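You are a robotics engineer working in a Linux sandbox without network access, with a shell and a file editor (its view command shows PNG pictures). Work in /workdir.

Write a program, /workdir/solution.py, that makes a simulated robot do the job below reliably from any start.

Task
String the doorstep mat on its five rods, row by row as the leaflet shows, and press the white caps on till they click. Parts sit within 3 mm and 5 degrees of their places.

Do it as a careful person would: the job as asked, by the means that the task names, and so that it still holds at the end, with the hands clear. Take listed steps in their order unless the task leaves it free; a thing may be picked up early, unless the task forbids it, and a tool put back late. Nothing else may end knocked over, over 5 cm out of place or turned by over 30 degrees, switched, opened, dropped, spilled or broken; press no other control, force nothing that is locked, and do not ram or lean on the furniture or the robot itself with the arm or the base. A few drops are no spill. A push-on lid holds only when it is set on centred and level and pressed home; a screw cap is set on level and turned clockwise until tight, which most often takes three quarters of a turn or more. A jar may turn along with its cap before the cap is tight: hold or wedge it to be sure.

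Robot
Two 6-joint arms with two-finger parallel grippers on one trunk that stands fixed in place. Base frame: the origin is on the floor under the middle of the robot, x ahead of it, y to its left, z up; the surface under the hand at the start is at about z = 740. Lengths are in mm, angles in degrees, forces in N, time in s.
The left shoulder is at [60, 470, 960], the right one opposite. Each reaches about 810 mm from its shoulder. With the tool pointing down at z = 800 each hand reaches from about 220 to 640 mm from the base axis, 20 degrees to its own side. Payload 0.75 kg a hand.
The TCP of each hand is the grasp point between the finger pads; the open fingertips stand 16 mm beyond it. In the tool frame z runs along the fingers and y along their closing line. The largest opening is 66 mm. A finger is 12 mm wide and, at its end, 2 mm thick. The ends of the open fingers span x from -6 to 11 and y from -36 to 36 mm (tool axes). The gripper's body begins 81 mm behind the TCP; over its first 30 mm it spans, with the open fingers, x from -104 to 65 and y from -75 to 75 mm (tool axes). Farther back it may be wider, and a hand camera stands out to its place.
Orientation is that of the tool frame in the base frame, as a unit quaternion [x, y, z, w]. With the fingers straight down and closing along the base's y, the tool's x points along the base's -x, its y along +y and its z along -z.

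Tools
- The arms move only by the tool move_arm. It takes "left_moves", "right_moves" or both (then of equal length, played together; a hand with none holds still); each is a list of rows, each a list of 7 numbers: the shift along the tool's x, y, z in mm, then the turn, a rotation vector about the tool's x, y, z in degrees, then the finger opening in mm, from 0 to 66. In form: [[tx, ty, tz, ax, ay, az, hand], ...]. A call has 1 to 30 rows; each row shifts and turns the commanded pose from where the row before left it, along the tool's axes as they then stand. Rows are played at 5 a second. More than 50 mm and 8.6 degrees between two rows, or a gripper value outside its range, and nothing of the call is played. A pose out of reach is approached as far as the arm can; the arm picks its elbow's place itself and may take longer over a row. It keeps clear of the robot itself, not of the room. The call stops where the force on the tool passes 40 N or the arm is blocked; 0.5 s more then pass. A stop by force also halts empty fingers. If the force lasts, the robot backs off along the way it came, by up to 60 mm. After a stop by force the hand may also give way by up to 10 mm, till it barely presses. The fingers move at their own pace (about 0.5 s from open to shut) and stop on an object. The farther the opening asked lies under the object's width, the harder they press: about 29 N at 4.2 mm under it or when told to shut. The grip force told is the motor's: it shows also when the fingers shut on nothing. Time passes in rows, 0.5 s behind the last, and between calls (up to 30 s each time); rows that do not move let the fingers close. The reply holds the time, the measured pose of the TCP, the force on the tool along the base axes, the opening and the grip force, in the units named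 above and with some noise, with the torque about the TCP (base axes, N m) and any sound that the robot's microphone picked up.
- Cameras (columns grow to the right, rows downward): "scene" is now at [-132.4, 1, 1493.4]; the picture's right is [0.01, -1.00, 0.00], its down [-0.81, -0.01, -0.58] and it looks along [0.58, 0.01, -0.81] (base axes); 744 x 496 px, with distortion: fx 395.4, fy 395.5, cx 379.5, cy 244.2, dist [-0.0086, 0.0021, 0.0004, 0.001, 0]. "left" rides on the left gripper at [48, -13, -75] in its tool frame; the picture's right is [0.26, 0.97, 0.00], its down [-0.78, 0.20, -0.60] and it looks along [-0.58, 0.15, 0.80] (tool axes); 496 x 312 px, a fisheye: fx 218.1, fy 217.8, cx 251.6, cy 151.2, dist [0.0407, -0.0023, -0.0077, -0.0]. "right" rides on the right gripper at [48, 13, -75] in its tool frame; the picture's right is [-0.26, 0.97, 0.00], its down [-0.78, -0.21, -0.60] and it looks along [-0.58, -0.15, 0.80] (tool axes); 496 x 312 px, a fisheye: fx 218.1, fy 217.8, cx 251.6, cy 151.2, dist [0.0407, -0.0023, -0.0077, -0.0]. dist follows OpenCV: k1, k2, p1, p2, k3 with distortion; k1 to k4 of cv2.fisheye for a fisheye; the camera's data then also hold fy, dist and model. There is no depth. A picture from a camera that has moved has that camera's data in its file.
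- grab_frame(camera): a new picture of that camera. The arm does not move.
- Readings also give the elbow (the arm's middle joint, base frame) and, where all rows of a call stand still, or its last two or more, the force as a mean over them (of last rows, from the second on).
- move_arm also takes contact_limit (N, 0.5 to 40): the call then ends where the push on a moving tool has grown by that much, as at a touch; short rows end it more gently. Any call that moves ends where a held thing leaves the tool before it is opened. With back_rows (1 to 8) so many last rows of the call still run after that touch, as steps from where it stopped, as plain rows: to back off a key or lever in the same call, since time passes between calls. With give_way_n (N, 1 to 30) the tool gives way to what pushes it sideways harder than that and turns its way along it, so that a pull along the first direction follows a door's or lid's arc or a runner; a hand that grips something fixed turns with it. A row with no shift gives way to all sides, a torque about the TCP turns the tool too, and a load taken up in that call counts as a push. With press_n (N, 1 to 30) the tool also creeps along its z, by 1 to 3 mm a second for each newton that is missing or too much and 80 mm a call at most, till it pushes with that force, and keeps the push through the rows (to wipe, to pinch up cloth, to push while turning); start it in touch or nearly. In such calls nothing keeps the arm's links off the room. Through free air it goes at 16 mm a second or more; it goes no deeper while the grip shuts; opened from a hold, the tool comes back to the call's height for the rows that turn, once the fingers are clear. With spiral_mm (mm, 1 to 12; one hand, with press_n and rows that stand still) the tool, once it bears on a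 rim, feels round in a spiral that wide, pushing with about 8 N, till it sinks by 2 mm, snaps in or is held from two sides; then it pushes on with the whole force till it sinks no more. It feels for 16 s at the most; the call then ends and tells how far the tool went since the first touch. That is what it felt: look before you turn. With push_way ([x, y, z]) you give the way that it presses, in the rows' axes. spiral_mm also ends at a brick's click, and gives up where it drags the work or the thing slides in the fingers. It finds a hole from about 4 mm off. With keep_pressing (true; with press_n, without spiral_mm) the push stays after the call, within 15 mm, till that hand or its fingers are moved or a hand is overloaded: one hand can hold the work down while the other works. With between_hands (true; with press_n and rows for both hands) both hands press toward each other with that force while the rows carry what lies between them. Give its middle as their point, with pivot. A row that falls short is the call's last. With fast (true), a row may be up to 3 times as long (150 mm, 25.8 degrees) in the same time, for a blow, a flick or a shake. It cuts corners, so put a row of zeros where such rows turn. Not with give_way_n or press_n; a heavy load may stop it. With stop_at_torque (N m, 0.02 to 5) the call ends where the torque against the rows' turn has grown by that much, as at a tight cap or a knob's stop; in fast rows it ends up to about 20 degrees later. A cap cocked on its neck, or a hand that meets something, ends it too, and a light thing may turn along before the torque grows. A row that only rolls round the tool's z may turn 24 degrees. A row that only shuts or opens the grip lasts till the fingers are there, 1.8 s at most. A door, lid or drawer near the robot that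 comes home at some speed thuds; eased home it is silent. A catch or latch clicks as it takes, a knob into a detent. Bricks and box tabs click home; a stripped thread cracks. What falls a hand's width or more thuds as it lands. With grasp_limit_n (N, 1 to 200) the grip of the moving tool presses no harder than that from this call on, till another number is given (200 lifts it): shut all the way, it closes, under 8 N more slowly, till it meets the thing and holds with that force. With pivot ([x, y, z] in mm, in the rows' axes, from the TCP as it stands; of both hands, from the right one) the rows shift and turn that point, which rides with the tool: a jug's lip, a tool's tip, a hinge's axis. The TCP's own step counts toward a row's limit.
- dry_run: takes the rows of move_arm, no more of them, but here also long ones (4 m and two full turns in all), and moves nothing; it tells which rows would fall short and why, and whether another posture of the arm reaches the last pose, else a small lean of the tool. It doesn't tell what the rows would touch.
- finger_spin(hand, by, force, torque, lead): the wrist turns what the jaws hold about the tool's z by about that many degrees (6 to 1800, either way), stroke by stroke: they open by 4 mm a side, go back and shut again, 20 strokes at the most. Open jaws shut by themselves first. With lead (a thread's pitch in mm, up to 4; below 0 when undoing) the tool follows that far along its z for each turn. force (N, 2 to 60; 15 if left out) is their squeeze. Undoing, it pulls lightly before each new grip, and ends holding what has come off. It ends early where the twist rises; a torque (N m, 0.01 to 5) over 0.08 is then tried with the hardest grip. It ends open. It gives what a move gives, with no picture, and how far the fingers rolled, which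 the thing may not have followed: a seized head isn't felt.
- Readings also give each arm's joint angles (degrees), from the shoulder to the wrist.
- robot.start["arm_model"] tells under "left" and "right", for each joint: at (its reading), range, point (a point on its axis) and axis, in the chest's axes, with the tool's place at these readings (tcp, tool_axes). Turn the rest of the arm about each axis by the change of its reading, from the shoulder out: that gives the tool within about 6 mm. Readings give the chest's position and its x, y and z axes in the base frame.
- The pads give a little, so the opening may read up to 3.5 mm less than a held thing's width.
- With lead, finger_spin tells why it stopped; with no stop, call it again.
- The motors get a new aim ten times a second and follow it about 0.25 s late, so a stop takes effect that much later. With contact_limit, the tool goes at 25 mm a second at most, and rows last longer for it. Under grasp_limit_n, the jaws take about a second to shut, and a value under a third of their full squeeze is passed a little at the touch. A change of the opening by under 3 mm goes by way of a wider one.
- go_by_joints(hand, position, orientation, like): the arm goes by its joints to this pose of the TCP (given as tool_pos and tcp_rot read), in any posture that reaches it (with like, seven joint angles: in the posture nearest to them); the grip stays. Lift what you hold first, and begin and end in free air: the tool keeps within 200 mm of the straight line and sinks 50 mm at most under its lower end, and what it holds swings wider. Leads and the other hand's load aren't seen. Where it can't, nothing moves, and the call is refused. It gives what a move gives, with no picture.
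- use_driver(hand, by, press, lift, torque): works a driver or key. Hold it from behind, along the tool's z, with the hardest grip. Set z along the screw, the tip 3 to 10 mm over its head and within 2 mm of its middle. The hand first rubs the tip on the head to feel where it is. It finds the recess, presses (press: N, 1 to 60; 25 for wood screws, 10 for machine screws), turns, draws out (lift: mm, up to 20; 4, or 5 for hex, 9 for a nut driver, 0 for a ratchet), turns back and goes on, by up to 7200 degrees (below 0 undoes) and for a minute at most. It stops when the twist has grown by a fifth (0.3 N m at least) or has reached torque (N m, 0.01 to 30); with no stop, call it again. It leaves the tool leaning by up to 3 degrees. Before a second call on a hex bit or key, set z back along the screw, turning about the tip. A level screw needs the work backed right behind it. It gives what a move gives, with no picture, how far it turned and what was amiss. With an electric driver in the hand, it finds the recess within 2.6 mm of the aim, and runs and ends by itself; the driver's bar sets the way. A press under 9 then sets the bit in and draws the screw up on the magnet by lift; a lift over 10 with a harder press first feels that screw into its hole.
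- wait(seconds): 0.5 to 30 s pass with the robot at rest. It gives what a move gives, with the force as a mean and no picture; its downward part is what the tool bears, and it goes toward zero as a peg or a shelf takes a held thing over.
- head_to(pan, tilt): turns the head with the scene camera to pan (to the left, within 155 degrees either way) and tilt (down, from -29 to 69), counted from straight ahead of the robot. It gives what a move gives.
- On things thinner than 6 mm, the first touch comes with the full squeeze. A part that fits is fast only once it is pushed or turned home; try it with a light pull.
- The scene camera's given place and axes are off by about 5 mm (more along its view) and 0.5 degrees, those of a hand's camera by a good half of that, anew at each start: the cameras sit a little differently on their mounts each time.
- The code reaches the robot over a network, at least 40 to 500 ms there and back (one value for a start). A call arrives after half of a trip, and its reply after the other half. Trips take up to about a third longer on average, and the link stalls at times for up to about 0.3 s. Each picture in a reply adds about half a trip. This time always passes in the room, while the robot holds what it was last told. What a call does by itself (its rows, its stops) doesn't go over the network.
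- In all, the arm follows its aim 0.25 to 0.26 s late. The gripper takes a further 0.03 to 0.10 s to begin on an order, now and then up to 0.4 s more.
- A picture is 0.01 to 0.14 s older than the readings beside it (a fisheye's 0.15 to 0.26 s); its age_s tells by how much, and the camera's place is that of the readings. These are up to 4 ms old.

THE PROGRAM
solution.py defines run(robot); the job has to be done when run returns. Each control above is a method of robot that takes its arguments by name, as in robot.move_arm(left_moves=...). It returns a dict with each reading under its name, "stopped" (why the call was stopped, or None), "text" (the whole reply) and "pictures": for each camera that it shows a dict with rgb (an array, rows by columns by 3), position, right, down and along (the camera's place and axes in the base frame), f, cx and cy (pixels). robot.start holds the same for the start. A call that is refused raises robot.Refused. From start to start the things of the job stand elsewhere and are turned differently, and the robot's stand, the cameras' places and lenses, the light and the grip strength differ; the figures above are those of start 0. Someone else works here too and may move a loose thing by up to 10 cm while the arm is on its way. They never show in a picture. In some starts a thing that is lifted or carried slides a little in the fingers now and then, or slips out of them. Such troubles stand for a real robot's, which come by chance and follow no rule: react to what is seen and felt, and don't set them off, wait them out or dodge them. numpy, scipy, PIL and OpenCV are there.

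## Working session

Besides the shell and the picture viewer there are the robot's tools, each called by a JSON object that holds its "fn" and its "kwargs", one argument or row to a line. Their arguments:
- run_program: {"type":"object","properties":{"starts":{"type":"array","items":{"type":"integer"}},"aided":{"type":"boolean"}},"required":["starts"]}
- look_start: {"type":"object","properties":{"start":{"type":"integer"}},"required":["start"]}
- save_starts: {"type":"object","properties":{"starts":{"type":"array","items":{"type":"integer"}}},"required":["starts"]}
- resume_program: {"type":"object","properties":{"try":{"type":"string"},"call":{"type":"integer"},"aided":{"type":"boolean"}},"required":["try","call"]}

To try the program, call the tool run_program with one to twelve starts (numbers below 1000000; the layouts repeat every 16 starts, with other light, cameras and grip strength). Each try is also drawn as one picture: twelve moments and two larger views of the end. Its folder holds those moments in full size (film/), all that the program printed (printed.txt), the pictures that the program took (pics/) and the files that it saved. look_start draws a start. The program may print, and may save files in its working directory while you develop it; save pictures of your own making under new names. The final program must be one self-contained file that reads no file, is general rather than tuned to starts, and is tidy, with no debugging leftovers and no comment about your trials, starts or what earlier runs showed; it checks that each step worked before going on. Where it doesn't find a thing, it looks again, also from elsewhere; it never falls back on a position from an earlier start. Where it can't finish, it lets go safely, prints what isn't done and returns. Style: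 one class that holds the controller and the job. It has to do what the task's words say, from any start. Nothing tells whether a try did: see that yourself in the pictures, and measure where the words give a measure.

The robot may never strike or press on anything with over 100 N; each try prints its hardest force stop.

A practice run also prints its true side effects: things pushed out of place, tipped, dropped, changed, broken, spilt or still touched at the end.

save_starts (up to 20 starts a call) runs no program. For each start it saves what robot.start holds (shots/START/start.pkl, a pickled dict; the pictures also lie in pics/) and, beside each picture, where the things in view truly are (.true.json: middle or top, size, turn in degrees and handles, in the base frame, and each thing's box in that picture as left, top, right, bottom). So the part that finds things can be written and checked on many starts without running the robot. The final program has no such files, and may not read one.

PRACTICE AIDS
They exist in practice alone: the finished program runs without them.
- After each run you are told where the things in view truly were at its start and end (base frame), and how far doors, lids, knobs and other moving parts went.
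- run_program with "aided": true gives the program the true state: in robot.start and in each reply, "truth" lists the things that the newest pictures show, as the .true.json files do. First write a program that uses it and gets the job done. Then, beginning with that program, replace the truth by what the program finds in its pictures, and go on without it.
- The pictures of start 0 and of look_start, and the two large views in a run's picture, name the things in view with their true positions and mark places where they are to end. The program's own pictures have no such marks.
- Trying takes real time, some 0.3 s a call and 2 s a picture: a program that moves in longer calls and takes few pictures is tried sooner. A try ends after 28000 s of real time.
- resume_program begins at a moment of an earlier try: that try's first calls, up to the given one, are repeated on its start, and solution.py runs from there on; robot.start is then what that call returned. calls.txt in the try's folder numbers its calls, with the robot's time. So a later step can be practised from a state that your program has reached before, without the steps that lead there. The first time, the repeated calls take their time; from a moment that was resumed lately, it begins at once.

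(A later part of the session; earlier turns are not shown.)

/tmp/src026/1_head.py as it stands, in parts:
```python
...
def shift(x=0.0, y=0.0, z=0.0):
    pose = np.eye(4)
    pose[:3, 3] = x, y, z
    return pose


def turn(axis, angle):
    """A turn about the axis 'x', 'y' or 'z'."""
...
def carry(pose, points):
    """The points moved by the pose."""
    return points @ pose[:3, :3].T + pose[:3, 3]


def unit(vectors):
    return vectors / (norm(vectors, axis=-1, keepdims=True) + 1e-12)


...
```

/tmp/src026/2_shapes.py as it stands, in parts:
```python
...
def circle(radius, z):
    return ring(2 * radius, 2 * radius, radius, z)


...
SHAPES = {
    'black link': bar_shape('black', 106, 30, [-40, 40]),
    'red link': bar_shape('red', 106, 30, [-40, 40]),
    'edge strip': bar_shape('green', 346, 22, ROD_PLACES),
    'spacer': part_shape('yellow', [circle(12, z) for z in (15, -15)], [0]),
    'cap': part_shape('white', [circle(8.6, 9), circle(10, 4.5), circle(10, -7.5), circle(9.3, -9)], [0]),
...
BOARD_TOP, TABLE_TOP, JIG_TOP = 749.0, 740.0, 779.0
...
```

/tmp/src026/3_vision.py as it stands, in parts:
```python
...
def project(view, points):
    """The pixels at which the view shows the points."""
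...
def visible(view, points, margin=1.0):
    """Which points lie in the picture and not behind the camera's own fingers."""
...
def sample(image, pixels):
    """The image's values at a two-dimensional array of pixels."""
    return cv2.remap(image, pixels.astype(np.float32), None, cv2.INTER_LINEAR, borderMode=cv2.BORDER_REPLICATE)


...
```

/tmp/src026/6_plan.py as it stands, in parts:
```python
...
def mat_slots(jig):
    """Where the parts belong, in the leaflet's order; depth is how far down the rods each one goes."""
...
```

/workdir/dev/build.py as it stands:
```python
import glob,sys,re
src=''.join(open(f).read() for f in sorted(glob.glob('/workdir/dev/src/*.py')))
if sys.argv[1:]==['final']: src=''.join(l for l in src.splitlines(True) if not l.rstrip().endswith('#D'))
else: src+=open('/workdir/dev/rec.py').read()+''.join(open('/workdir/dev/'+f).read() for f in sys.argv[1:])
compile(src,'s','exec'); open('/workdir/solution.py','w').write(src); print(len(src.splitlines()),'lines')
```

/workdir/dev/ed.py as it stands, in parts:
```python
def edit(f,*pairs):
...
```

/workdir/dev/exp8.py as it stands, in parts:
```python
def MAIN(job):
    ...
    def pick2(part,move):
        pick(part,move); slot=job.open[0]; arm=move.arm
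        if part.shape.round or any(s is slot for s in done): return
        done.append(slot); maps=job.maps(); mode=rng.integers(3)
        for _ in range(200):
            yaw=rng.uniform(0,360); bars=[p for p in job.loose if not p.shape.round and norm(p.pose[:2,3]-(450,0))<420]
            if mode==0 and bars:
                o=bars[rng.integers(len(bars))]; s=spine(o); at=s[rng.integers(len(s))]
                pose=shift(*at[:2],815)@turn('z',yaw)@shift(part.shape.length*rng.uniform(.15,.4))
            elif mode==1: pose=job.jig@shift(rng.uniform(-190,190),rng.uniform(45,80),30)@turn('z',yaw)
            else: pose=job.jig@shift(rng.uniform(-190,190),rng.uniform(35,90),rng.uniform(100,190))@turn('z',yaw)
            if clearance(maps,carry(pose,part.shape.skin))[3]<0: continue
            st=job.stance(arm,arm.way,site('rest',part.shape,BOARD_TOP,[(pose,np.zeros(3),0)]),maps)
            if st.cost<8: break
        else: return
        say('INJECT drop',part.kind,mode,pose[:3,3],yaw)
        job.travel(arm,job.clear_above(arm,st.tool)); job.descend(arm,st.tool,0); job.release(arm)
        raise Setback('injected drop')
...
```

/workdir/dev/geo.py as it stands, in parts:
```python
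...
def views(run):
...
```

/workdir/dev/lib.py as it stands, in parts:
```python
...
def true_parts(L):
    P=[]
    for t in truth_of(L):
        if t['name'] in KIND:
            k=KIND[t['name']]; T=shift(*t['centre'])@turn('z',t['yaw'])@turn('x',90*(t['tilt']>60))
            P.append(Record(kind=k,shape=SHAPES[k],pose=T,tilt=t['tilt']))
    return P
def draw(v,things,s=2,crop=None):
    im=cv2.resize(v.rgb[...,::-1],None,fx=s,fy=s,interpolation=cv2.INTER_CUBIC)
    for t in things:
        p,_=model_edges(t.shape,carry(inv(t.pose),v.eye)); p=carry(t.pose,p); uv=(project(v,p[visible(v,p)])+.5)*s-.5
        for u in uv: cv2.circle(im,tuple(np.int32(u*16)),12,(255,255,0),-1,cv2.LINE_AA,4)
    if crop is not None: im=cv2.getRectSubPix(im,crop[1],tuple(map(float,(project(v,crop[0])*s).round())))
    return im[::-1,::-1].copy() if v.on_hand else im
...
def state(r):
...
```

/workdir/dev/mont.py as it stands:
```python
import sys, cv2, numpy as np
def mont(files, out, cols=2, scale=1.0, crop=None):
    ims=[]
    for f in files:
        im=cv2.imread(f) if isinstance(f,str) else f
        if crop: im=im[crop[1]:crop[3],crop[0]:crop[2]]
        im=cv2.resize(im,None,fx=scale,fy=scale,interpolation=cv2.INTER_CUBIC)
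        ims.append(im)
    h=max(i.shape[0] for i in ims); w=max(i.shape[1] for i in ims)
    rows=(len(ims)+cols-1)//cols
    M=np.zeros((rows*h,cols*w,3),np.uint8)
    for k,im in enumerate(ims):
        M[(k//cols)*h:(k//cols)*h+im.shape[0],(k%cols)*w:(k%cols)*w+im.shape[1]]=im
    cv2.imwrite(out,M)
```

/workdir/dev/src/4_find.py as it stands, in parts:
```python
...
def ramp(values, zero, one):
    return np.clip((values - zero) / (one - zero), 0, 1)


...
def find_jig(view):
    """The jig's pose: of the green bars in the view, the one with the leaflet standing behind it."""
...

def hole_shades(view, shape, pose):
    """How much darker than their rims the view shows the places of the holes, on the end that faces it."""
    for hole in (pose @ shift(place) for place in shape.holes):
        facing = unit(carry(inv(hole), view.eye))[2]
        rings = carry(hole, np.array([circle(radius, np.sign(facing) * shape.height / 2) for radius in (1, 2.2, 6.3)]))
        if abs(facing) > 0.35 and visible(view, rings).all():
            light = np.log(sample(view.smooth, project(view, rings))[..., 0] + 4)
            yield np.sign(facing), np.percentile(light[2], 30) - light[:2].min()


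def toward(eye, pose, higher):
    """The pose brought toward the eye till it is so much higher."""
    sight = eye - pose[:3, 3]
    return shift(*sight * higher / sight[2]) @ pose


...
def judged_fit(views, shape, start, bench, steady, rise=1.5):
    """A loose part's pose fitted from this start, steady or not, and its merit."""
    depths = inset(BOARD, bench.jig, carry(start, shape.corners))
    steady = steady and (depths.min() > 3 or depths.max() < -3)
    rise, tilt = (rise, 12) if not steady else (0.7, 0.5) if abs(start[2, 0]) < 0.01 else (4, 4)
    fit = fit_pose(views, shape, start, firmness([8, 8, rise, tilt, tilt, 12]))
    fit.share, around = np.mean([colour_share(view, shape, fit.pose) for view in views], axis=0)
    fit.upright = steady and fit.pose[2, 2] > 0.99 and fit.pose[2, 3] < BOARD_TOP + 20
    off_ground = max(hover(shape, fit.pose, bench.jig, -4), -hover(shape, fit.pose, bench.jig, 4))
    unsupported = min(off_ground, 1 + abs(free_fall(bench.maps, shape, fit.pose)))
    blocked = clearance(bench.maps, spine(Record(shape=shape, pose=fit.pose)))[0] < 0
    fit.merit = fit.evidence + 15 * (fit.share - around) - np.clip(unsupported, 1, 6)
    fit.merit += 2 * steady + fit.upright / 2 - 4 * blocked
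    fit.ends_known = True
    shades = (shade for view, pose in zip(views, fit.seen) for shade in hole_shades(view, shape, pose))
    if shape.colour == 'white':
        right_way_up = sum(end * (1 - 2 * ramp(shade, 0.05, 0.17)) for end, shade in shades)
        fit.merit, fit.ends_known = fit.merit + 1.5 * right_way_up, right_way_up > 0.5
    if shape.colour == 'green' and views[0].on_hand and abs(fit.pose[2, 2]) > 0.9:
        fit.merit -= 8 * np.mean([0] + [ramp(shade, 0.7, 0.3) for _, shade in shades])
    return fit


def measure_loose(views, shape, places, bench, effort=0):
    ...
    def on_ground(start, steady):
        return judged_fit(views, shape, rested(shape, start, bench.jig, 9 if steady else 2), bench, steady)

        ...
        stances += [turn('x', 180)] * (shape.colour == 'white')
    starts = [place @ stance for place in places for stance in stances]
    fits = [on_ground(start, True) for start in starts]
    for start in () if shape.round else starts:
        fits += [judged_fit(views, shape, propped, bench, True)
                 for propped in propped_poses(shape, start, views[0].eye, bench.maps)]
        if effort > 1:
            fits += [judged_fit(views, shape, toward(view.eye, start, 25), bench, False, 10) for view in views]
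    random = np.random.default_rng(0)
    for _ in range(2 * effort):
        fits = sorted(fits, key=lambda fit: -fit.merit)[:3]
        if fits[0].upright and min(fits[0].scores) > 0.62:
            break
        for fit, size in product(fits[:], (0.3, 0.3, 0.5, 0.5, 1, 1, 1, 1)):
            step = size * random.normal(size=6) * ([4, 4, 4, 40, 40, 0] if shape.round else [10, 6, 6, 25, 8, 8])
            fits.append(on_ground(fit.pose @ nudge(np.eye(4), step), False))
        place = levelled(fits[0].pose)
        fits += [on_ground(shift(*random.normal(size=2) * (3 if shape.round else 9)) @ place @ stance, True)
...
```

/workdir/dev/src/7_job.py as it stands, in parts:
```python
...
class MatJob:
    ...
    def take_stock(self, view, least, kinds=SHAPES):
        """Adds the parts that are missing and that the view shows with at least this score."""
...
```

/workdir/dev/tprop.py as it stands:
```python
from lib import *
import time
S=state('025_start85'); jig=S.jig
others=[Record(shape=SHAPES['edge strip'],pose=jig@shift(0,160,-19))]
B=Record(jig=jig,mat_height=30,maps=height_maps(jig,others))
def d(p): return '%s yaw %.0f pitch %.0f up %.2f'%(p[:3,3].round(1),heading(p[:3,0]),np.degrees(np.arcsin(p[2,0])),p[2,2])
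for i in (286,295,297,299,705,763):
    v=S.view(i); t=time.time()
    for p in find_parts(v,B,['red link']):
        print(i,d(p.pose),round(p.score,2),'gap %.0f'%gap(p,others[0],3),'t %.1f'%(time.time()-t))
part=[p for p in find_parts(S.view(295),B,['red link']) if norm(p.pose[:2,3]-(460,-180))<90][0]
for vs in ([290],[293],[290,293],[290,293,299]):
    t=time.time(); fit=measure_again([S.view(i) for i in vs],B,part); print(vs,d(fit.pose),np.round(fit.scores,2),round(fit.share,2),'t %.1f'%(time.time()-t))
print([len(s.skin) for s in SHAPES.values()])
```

View /tmp/a.png

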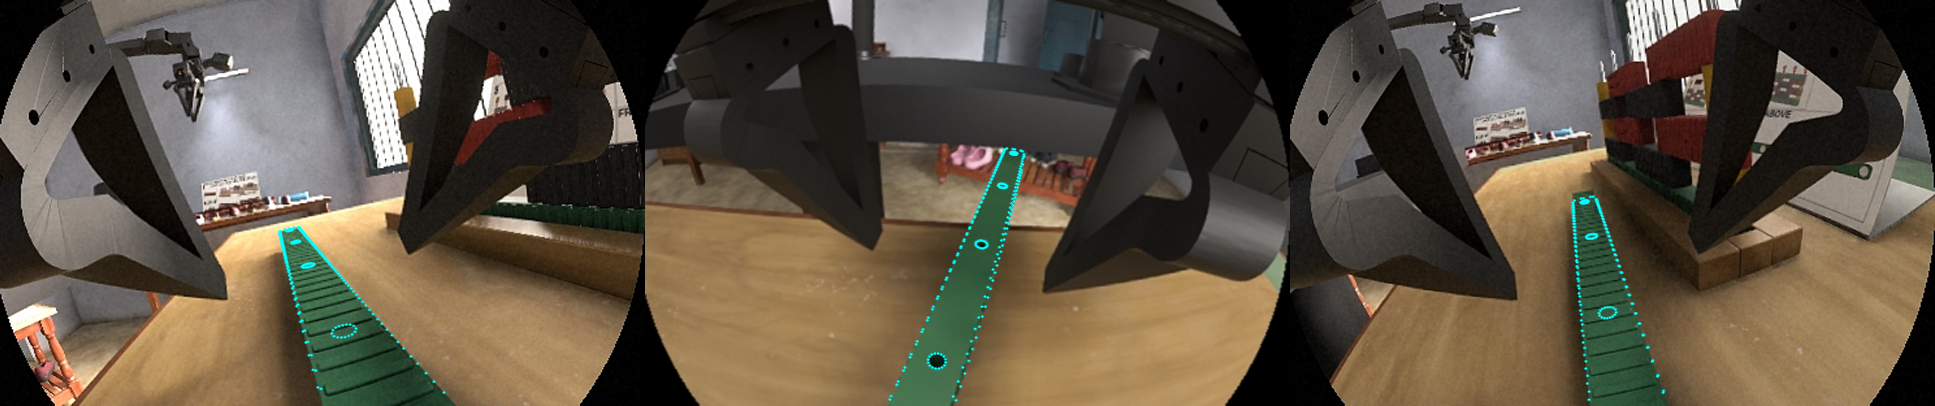

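```bash
cd /workdir/dev; cat > /tmp/e2.py <<'EOF'
from ed import edit
edit('4_find.py',
('def hole_shades(', 'def toward('), '''def hole_shades(views, shape, poses):
    """For each view's nearest hole: the end that shows, and how much darker than the rim its points are."""
    for view, pose in zip(views, poses):
        eye = carry(inv(pose), view.eye)
        rings = np.array([circle(radius, np.sign(eye[2]) * shape.height / 2) for radius in (1, 2.2, 6.3)])
        for place in sorted(shape.holes, key=lambda hole: abs(hole - eye[0])):
            points = carry(pose, rings + place * X)
            if abs(unit(eye - place * X)[2]) > 0.35 and visible(view, points).all():
                light = np.log(sample(view.smooth, project(view, points))[..., 0] + 4)
                yield np.sign(eye[2]), np.percentile(light[2], 30) - light[:2]
                break


''',
("    shades = (shade for view", "    return fit\n"), '''    shades = hole_shades(views, shape, fit.seen)
    if shape.colour == 'white':
        agreement = sum(end * (1 - 2 * ramp(shade.max(), 0.05, 0.17)) for end, shade in shades)
        fit.merit, fit.ends_known = fit.merit + 1.5 * agreement, agreement > 0.5
    if shape.colour == 'green' and views[0].on_hand and abs(fit.pose[2, 2]) > 0.9:
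        fit.merit -= sum(5 * ramp(np.median(shade), 0.5, 0.1) for _, shade in shades)
''')
EOF
PYTHONPATH=. python /tmp/e2.py
cat > r7.py <<'EOF'
from lib import *
from multiprocessing import Pool
def one(d):
    S=state(os.path.basename(d)); out=[]; I={int(l.split()[0]) for l in open(d+'/log.txt') if 'inspect edge' in l}
    for i,k,p in S.keep:
        if k=='edge strip' and i in I:
            v=S.view(i); T=[t for t in S.L[i][2].get('truth',[]) if 'strip' in t['name']]
            up=max((p@turn('x',r) for r in (0,90,180,270)),key=lambda q:q[2,2])
            D=[round(float(np.median(s)),2) for _,s in hole_shades([v],SHAPES[k],[up])]
            out.append((T[0]['tilt'] if T else -1,round(abs(p[2,2])),d[-12:],i,D))
    return out
if __name__=='__main__':
    R=sum(Pool(2).map(one,[d for d in sorted(glob.glob('/workdir/runs/01[689]*')+glob.glob('/workdir/runs/02[2356]*'))]),[])
    U=[r for r in R if r[0]<45 or r[0]>135]; U.sort(key=lambda r:r[4]); print(len(U)); [print(r) for r in U[:8]]
    print('side',[r[4] for r in R if 45<r[0]<135])
EOF
export OMP_NUM_THREADS=1; python r7.py
```

```text
64
(0, 1, '25_start1668', 733, [0.68])
(0, 1, '/026_start87', 861, [0.84])
(0, 1, '/016_start52', 682, [1.15])
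(0, 1, '025_start388', 772, [1.24])
(0, 1, '/025_start52', 728, [1.25])
(0, 1, '023_start362', 677, [1.27])
(0, 1, '22_start1668', 696, [1.34])
(0, 1, '022_start217', 737, [1.42])
side [[-0.05], [-0.03], [-0.05], [-0.04], [0.08], [-0.06], [0.04], [-0.03], [-0.14], [-0.07], [-0.14], [-0.05], [-0.06], [-0.14], [-0.08], [-0.04], [-0.05], [-0.06], [-0.06], [-0.03], [-0.09], [-0.15], [-0.11], [-0.03]]
```

```bash
cd /workdir/dev; export OMP_NUM_THREADS=1; time python tinsp2.py '025*' | cut -c1-190; python build.py exp8.py; awk 'length>120 && !/#D$/' src/*.py
```

```text
130 time mean 3.1 max 16.1
* 025_start388:491 black old e2 up 0.99 [0.8] | new e4 [445.1 514.4 760.2] yaw 38 pitch -5 up 0.98 [0.77] | true tilt 10 z 762
* 025_start388:533 black old e6 up 0.04 [0.84] | new e2 [365.  187.2 760.3] yaw 92 pitch -0 up 0.00 [0.7] | true tilt 90 z 761
* 025_start85:288 red l old e45 up 0.00 [0.48] | new e48 [ 463.5 -178.2  760.5] yaw 165 pitch 0 up -0.00 [0.31] | true tilt 90 z 802
* 025_start85:290 red l old e38 up -0.04 [0.28 0.29] | new e48 [ 460.6 -180.8  761.1] yaw -178 pitch 1 up 0.02 [0.46 0.28] | true tilt 90 z 802
* 025_start85:293 red l old e43 up -0.16 [0.29 0.38 0.17] | new e63 [ 430.5 -170.1  771.7] yaw 165 pitch 9 up 0.98 [0.3  0.53 0.22] | true tilt 90 z 802
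  025_start87:269 red l old e27 up -0.00 [0.31] | new e27 [ 480.1 -208.5  760.6] yaw 86 pitch 0 up -0.00 [0.31] | true tilt 0 z 764
1805 lines
real	3m47.616s
user	7m5.208s
sys	0m1.755s
```

```bash
cd /workdir/dev; export OMP_NUM_THREADS=1; python tprop.py; cat > /tmp/t.py <<'EOF'
import sys; sys.path.insert(0,'/workdir/dev')
from lib import *
S=state('025_start85'); ims=[]
for i in (286,288,290,293,295,299,705):
    print(i,[(t['name'][:8],t['centre'],t['yaw'],t['tilt']) for t in S.L[i][2]['truth'] if 'red' in t['name'] or 'strip' in t['name']])
    ims.append(draw(S.view(i),[],2 if i in (286,295,705) else 1,(np.array([450,-180,780.]),(400,300))))
mont(ims,'/tmp/a.png',cols=4)
EOF
python /tmp/t.py
```

```text
286 [ 499.2 -206.5  776.6] yaw 160 pitch -20 up -0.02 0.42 gap 49 t 0.6
286 [ 477.3 -428.7  764. ] yaw 140 pitch 0 up 1.00 0.43 gap 206 t 0.6
286 [326.6 -41.1 764. ] yaw 95 pitch -0 up 1.00 0.57 gap 39 t 0.6
286 [ 685.7 -317.6  764. ] yaw 123 pitch 0 up 1.00 0.4 gap 267 t 0.6
295 [ 477.4 -428.7  764. ] yaw 140 pitch 0 up 1.00 0.43 gap 207 t 0.6
295 [ 429.5 -177.3  774.2] yaw 176 pitch 18 up -0.02 0.17 gap 3 t 0.6
295 [326.6 -41.1 764. ] yaw 95 pitch -0 up 1.00 0.57 gap 39 t 0.6
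295 [ 685.7 -317.6  764. ] yaw 123 pitch 0 up 1.00 0.4 gap 267 t 0.6
297 [ 480.1 -431.7  763.8] yaw 135 pitch 8 up 0.99 0.47 gap 209 t 0.7
297 [ 457.5 -182.9  775.5] yaw 161 pitch 13 up 0.98 0.04 gap 14 t 0.7
297 [ 446.4 -171.7  760.6] yaw 162 pitch -0 up 0.00 0.02 gap -8 t 0.7
299 [ 427.6 -173.1  760.6] yaw 171 pitch 0 up 0.00 0.16 gap -19 t 0.5
299 [ 476.2 -428.7  763.9] yaw 139 pitch 0 up 1.00 0.68 gap 206 t 0.5
299 [325.  -39.3 763.9] yaw 103 pitch 0 up 1.00 0.05 gap 35 t 0.5
705 [ 435.4 -177.2  773.8] yaw 175 pitch 15 up 0.02 0.27 gap 2 t 0.6
705 [632.5 -90.3 764.1] yaw 89 pitch -0 up 1.00 0.04 gap 217 t 0.6
763 [ 428.9 -176.   772.4] yaw 175 pitch 17 up 0.03 0.29 gap -0 t 0.7
763 [596.  -86.4 760.6] yaw 91 pitch 0 up -0.00 0.03 gap 179 t 0.7
[290] [ 427.6 -176.3  777.1] yaw 176 pitch 17 up 0.01 [0.84] 1.0 t 2.5
[293] [ 425.7 -176.6  775.9] yaw 177 pitch 18 up -0.02 [0.68] 1.0 t 2.3
[290, 293] [ 426.8 -176.4  776.4] yaw 176 pitch 17 up 0.01 [0.83 0.63] 1.0 t 9.6
[290, 293, 299] [ 427.  -176.7  776. ] yaw 176 pitch 17 up -0.00 [0.82 0.65 0.56] 1.0 t 22.1
[282, 282, 826, 90, 26]
286 [('red mat ', [479.0, -197.0, 802.0], 91.0, 90), ('red mat ', [481.0, -427.0, 764.0], 140.0, 0), ('red mat ', [330.0, -41.0, 764.0], -85.0, 0), ('red mat ', [689.0, -315.0, 764.0], 123.0, 0), ('long edg', [396.0, -17.0, 760.0], -90.0, 0)]
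288 [('red mat ', [432.0, -176.0, 776.0], 177.0, 91), ('red mat ', [481.0, -427.0, 764.0], 140.0, 0), ('red mat ', [330.0, -41.0, 764.0], -85.0, 0), ('red mat ', [689.0, -315.0, 764.0], 123.0, 0), ('long edg', [396.0, -17.0, 760.0], -90.0, 0)]
290 [('red mat ', [432.0, -176.0, 776.0], 177.0, 91), ('red mat ', [481.0, -427.0, 764.0], 140.0, 0), ('red mat ', [330.0, -41.0, 764.0], -85.0, 0), ('red mat ', [689.0, -315.0, 764.0], 123.0, 0), ('long edg', [396.0, -17.0, 760.0], -90.0, 0)]
293 [('red mat ', [432.0, -176.0, 776.0], 177.0, 91), ('red mat ', [481.0, -427.0, 764.0], 140.0, 0), ('red mat ', [330.0, -41.0, 764.0], -85.0, 0), ('red mat ', [689.0, -315.0, 764.0], 123.0, 0), ('long edg', [396.0, -17.0, 760.0], -90.0, 0)]
295 [('red mat ', [432.0, -176.0, 776.0], 177.0, 91), ('red mat ', [481.0, -427.0, 764.0], 140.0, 0), ('red mat ', [330.0, -41.0, 764.0], -85.0, 0), ('red mat ', [689.0, -315.0, 764.0], 123.0, 0), ('long edg', [396.0, -17.0, 760.0], -90.0, 0)]
299 [('red mat ', [432.0, -176.0, 776.0], 177.0, 91), ('red mat ', [481.0, -427.0, 764.0], 140.0, 0), ('red mat ', [330.0, -41.0, 764.0], -85.0, 0), ('red mat ', [689.0, -315.0, 764.0], 123.0, 0), ('long edg', [396.0, -17.0, 760.0], -90.0, 0)]
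705 [('red mat ', [433.0, -176.0, 776.0], 177.0, 91), ('red mat ', [556.0, 23.0, 884.0], -91.0, 0), ('red mat ', [556.0, -138.0, 824.0], -90.0, 0), ('red mat ', [556.0, 22.0, 824.0], -90.0, 0), ('long edg', [396.0, -17.0, 760.0], -90.0, 0)]
```

View /tmp/a.png

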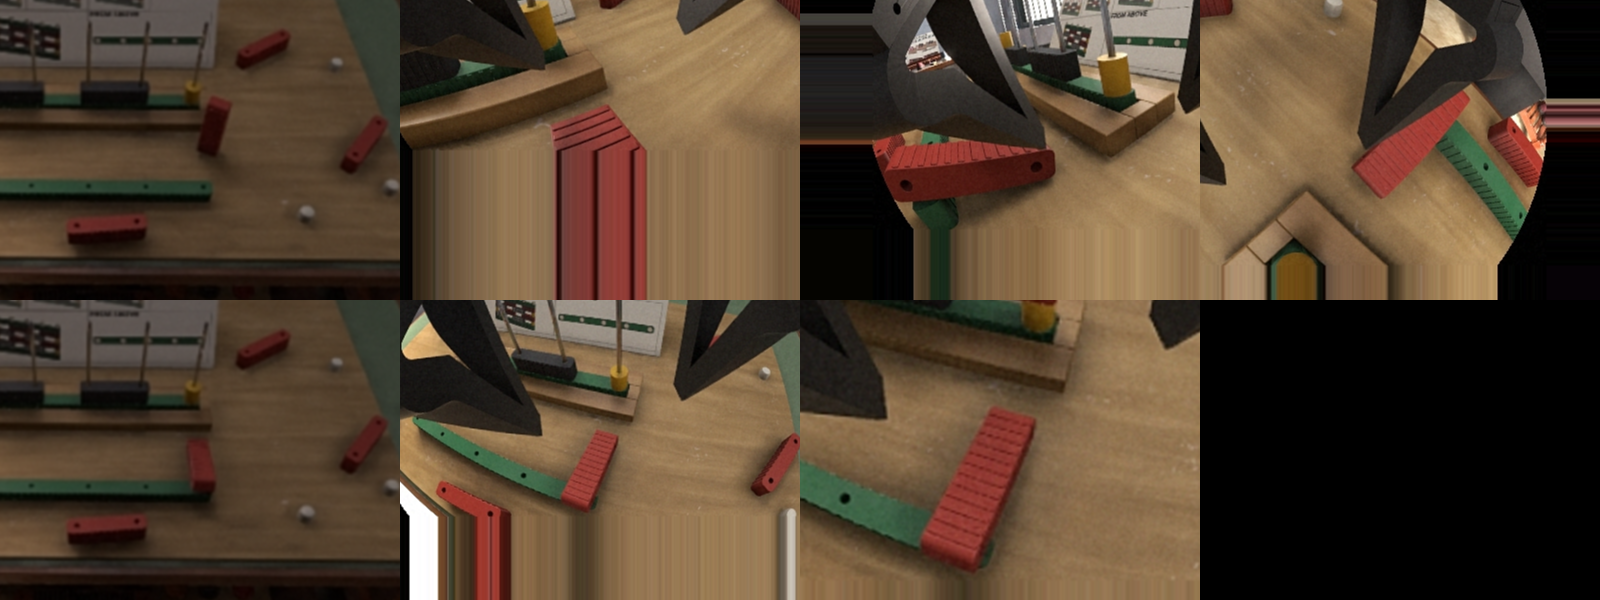

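```bash
cd /workdir/dev; export OMP_NUM_THREADS=1; cat > /tmp/e3.py <<'EOF'
from ed import edit
edit('4_find.py',
'''    random = np.random.default_rng(0)
    for _ in range(2 * effort):''', '''    for place, yaw in product(places, range(0, 180, 30)) if len(shape.holes) == 2 else ():
        middle = toward(views[0].eye, place, BOARD_TOP + shape.length / 2 - place[2, 3])
        fits.append(on_ground(middle @ turn('z', yaw) @ turn('y', 90), False))
    random = np.random.default_rng(0)
    for _ in range(2 * effort):''')
EOF
PYTHONPATH=. python /tmp/e3.py; python tprop.py | head -4; cat t2.py; cat t3.py
```

```text
286 [ 475.3 -198.3  801.9] yaw 21 pitch -89 up -0.01 0.73 gap 63 t 1.0
286 [ 477.3 -428.7  764. ] yaw 140 pitch 0 up 1.00 0.43 gap 206 t 1.0
286 [326.6 -41.1 764. ] yaw 95 pitch -0 up 1.00 0.57 gap 39 t 1.0
286 [ 685.7 -317.6  764. ] yaw 123 pitch 0 up 1.00 0.4 gap 267 t 1.0
from tplan import *
for s in (5,7):
  for dx in (-3,-1.5,0,1.5,3):
    arms=[Record(name=n,side=g,shoulder=shift(60,470*g,960),error=NO_ERROR) for n,g in (('left',1),('right',-1))]
    jig,P=layout(s); slot=mat_slots(jig)[0]
    p=sorted([p for p in P if p.kind==slot.kind],key=lambda p:gap(p,Record(shape=SHAPES['edge strip'],pose=jig@shift(y=-30))))[0]
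    p.pose=shift(dx)@p.pose; m=plan_move(arms,jig,p,slot,[u for u in P if u is not p])
    print(s,dx,p.pose[:2,3],desc(m) if m.cost<np.inf else 'FAIL',*((m.take.tool[:3,1],m.take.opening,m.way.cost) if m.cost<np.inf else ()))
from tplan import *
def one3(a):
    s,n,dx,dy,yaw=a
    arms=[Record(name=n_,side=g,shoulder=shift(60,470*g,960),error=NO_ERROR) for n_,g in (('left',1),('right',-1))]
    jig,P=layout(s); slots=mat_slots(jig); slot=slots[n]
    C=sorted([p for p in P if p.kind==slot.kind],key=lambda p:gap(p,Record(shape=SHAPES['edge strip'],pose=jig@shift(y=-30))))
    p=C[n]; P=[u for u in P if all(u is not c for c in C[:n+1])]+slots[:n]
    p.pose=shift(dx,dy)@p.pose@turn('z',yaw); m=plan_move(arms,jig,p,slot,P)
    return (s,dx,dy,yaw,p.pose[:2,3].round(),round(heading(p.pose[:3,0])),desc(m) if m.cost<np.inf else 'FAIL',*(('tilt %.0f'%np.degrees(np.arcsin(m.take.tool[2,1])),'skew %.0f'%np.degrees(np.arcsin((inv(p.pose)@m.take.tool)[0,1])),'bite',m.way.bite,'q',solve_joints(m.arm,m.take.tool).round(),m.take.opening,round(m.take.cost,1)) if m.cost<np.inf else ()))
if __name__=='__main__':
    for o in Pool(2).imap(one3,[(4,1,dx,0,yaw) for dx in (-3,0,3,6,10) for yaw in (-5,0,5)]): print(*o,flush=True)
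```

```bash
cd /workdir/dev; export OMP_NUM_THREADS=1; cat > tstock.py <<'EOF'
import lib
from lib import *
from multiprocessing import Pool
import time
lib.say=lambda *a:0
def one(d):
    S=state(os.path.basename(d)); i=[k for k,l in enumerate(S.L) if l[0]=='grab_frame'][0]
    S.O['scene'].error=np.zeros(6); v=S.view(i); J=object.__new__(MatJob)
    J.scene=v; J.jig=find_jig(v); J.loose,J.filled,J.false_finds=[],[],[]; J.open=mat_slots(J.jig)
    t=time.time(); J.take_stock(v,0.3); t=time.time()-t; n=len(J.loose); T=true_parts([S.L[i]]); out=[]
    J.open=J.open+J.open[:13]; J.take_stock(v,0.2)
    for k,p in enumerate(J.loose):
        e=min([norm(q.pose[:2,3]-p.pose[:2,3]) for q in T if q.kind==p.kind]+[99])
        if (e>22 and p.kind!='cap') or p.pose[2,3]>768 or k>=n: out.append(('extra' if k>=n else 'BAD',p.kind,p.pose[:3,3].round(),round(e),round(float(p.score),2)))
    return d[-13:],n,round(t,1),out
if __name__=='__main__':
    R=Pool(2).map(one,sorted(sum((glob.glob('/workdir/runs/'+a) for a in sys.argv[1:]),[])),1)
    print(len(R),np.bincount([r[1] for r in R]),max(r[2] for r in R))
    for r in R:
        if r[3]: print(*r)
EOF
time python tstock.py '01[689]*' '02[2356]*'
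```

```text
53 [ 0  0  0  0  0  0  0  0  0  0  0  0  0  0  1  9  3 11 29] 5.6
s/016_start49 15 4.2 [('extra', 'black link', array([489., 460., 761.]), 4, 0.24), ('extra', 'red link', array([ 476., -197.,  764.]), 0, 0.22), ('extra', 'red link', array([ 624., -184.,  761.]), 11, 0.2)]
s/016_start58 14 4.5 [('BAD', 'black link', array([693., 388., 764.]), 25, 0.48), ('extra', 'red link', array([ 665., -485.,  764.]), 16, 0.24), ('extra', 'cap', array([ 293., -339.,  749.]), 9, 0.21)]
s/016_start59 18 3.9 [('BAD', 'spacer', array([665., 349., 764.]), 24, 0.34)]
s/018_start70 18 3.2 [('BAD', 'spacer', array([587., 600., 764.]), 22, 0.41)]
s/019_start87 15 4.8 [('extra', 'black link', array([614., 118., 764.]), 3, 0.24), ('extra', 'red link', array([ 616., -422.,  752.]), 12, 0.23)]
s/019_start95 17 4.3 [('extra', 'cap', array([ 287., -402.,  749.]), 3, 0.27)]
/022_start234 15 4.5 [('extra', 'black link', array([506., 491., 755.]), 16, 0.21)]
/022_start319 16 3.3 [('extra', 'cap', array([ 293., -403.,  749.]), 8, 0.25)]
/023_start362 15 5.0 [('extra', 'black link', array([489., 114., 764.]), 1, 0.27), ('extra', 'cap', array([ 286., -346.,  749.]), 5, 0.24), ('extra', 'black link', array([502., 479., 755.]), 16, 0.21)]
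/023_start383 15 4.6 [('extra', 'cap', array([ 289., -404.,  749.]), 4, 0.25)]
/023_start405 17 4.4 [('extra', 'black link', array([631.,  94., 764.]), 26, 0.24)]
/023_start423 15 4.7 [('extra', 'red link', array([ 616., -411.,  752.]), 6, 0.26), ('extra', 'black link', array([610., 115., 764.]), 8, 0.24)]
s/025_start52 16 3.5 [('extra', 'black link', array([431., 508., 761.]), 13, 0.27)]
s/025_start76 17 4.2 [('extra', 'red link', array([469., -74., 761.]), 11, 0.21)]
s/025_start87 15 4.7 [('extra', 'black link', array([614., 118., 764.]), 3, 0.24), ('extra', 'red link', array([ 616., -422.,  752.]), 12, 0.23)]
s/026_start70 18 3.4 [('BAD', 'spacer', array([587., 600., 764.]), 22, 0.4)]
s/026_start87 15 4.8 [('extra', 'black link', array([614., 118., 764.]), 3, 0.24), ('extra', 'red link', array([ 616., -422.,  752.]), 12, 0.23)]
real	5m39.827s
user	10m41.942s
sys	0m10.209s
```

```bash
cd /workdir/dev; python - <<'EOF'
s=open('exp8.py').read()
s=s.replace("mode=rng.integers(3)","mode=rng.integers(4 if part.shape.length<200 else 3)")
s=s.replace("            elif mode==1:","            elif mode==3: pose=job.jig@shift(rng.uniform(-300,300),rng.uniform(60,200),27)@turn('z',yaw)@turn('y',90)\n            elif mode==1:")
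open('exp8.py','w').write(s)
EOF
python build.py exp8.py
```

```text
1809 lines
```

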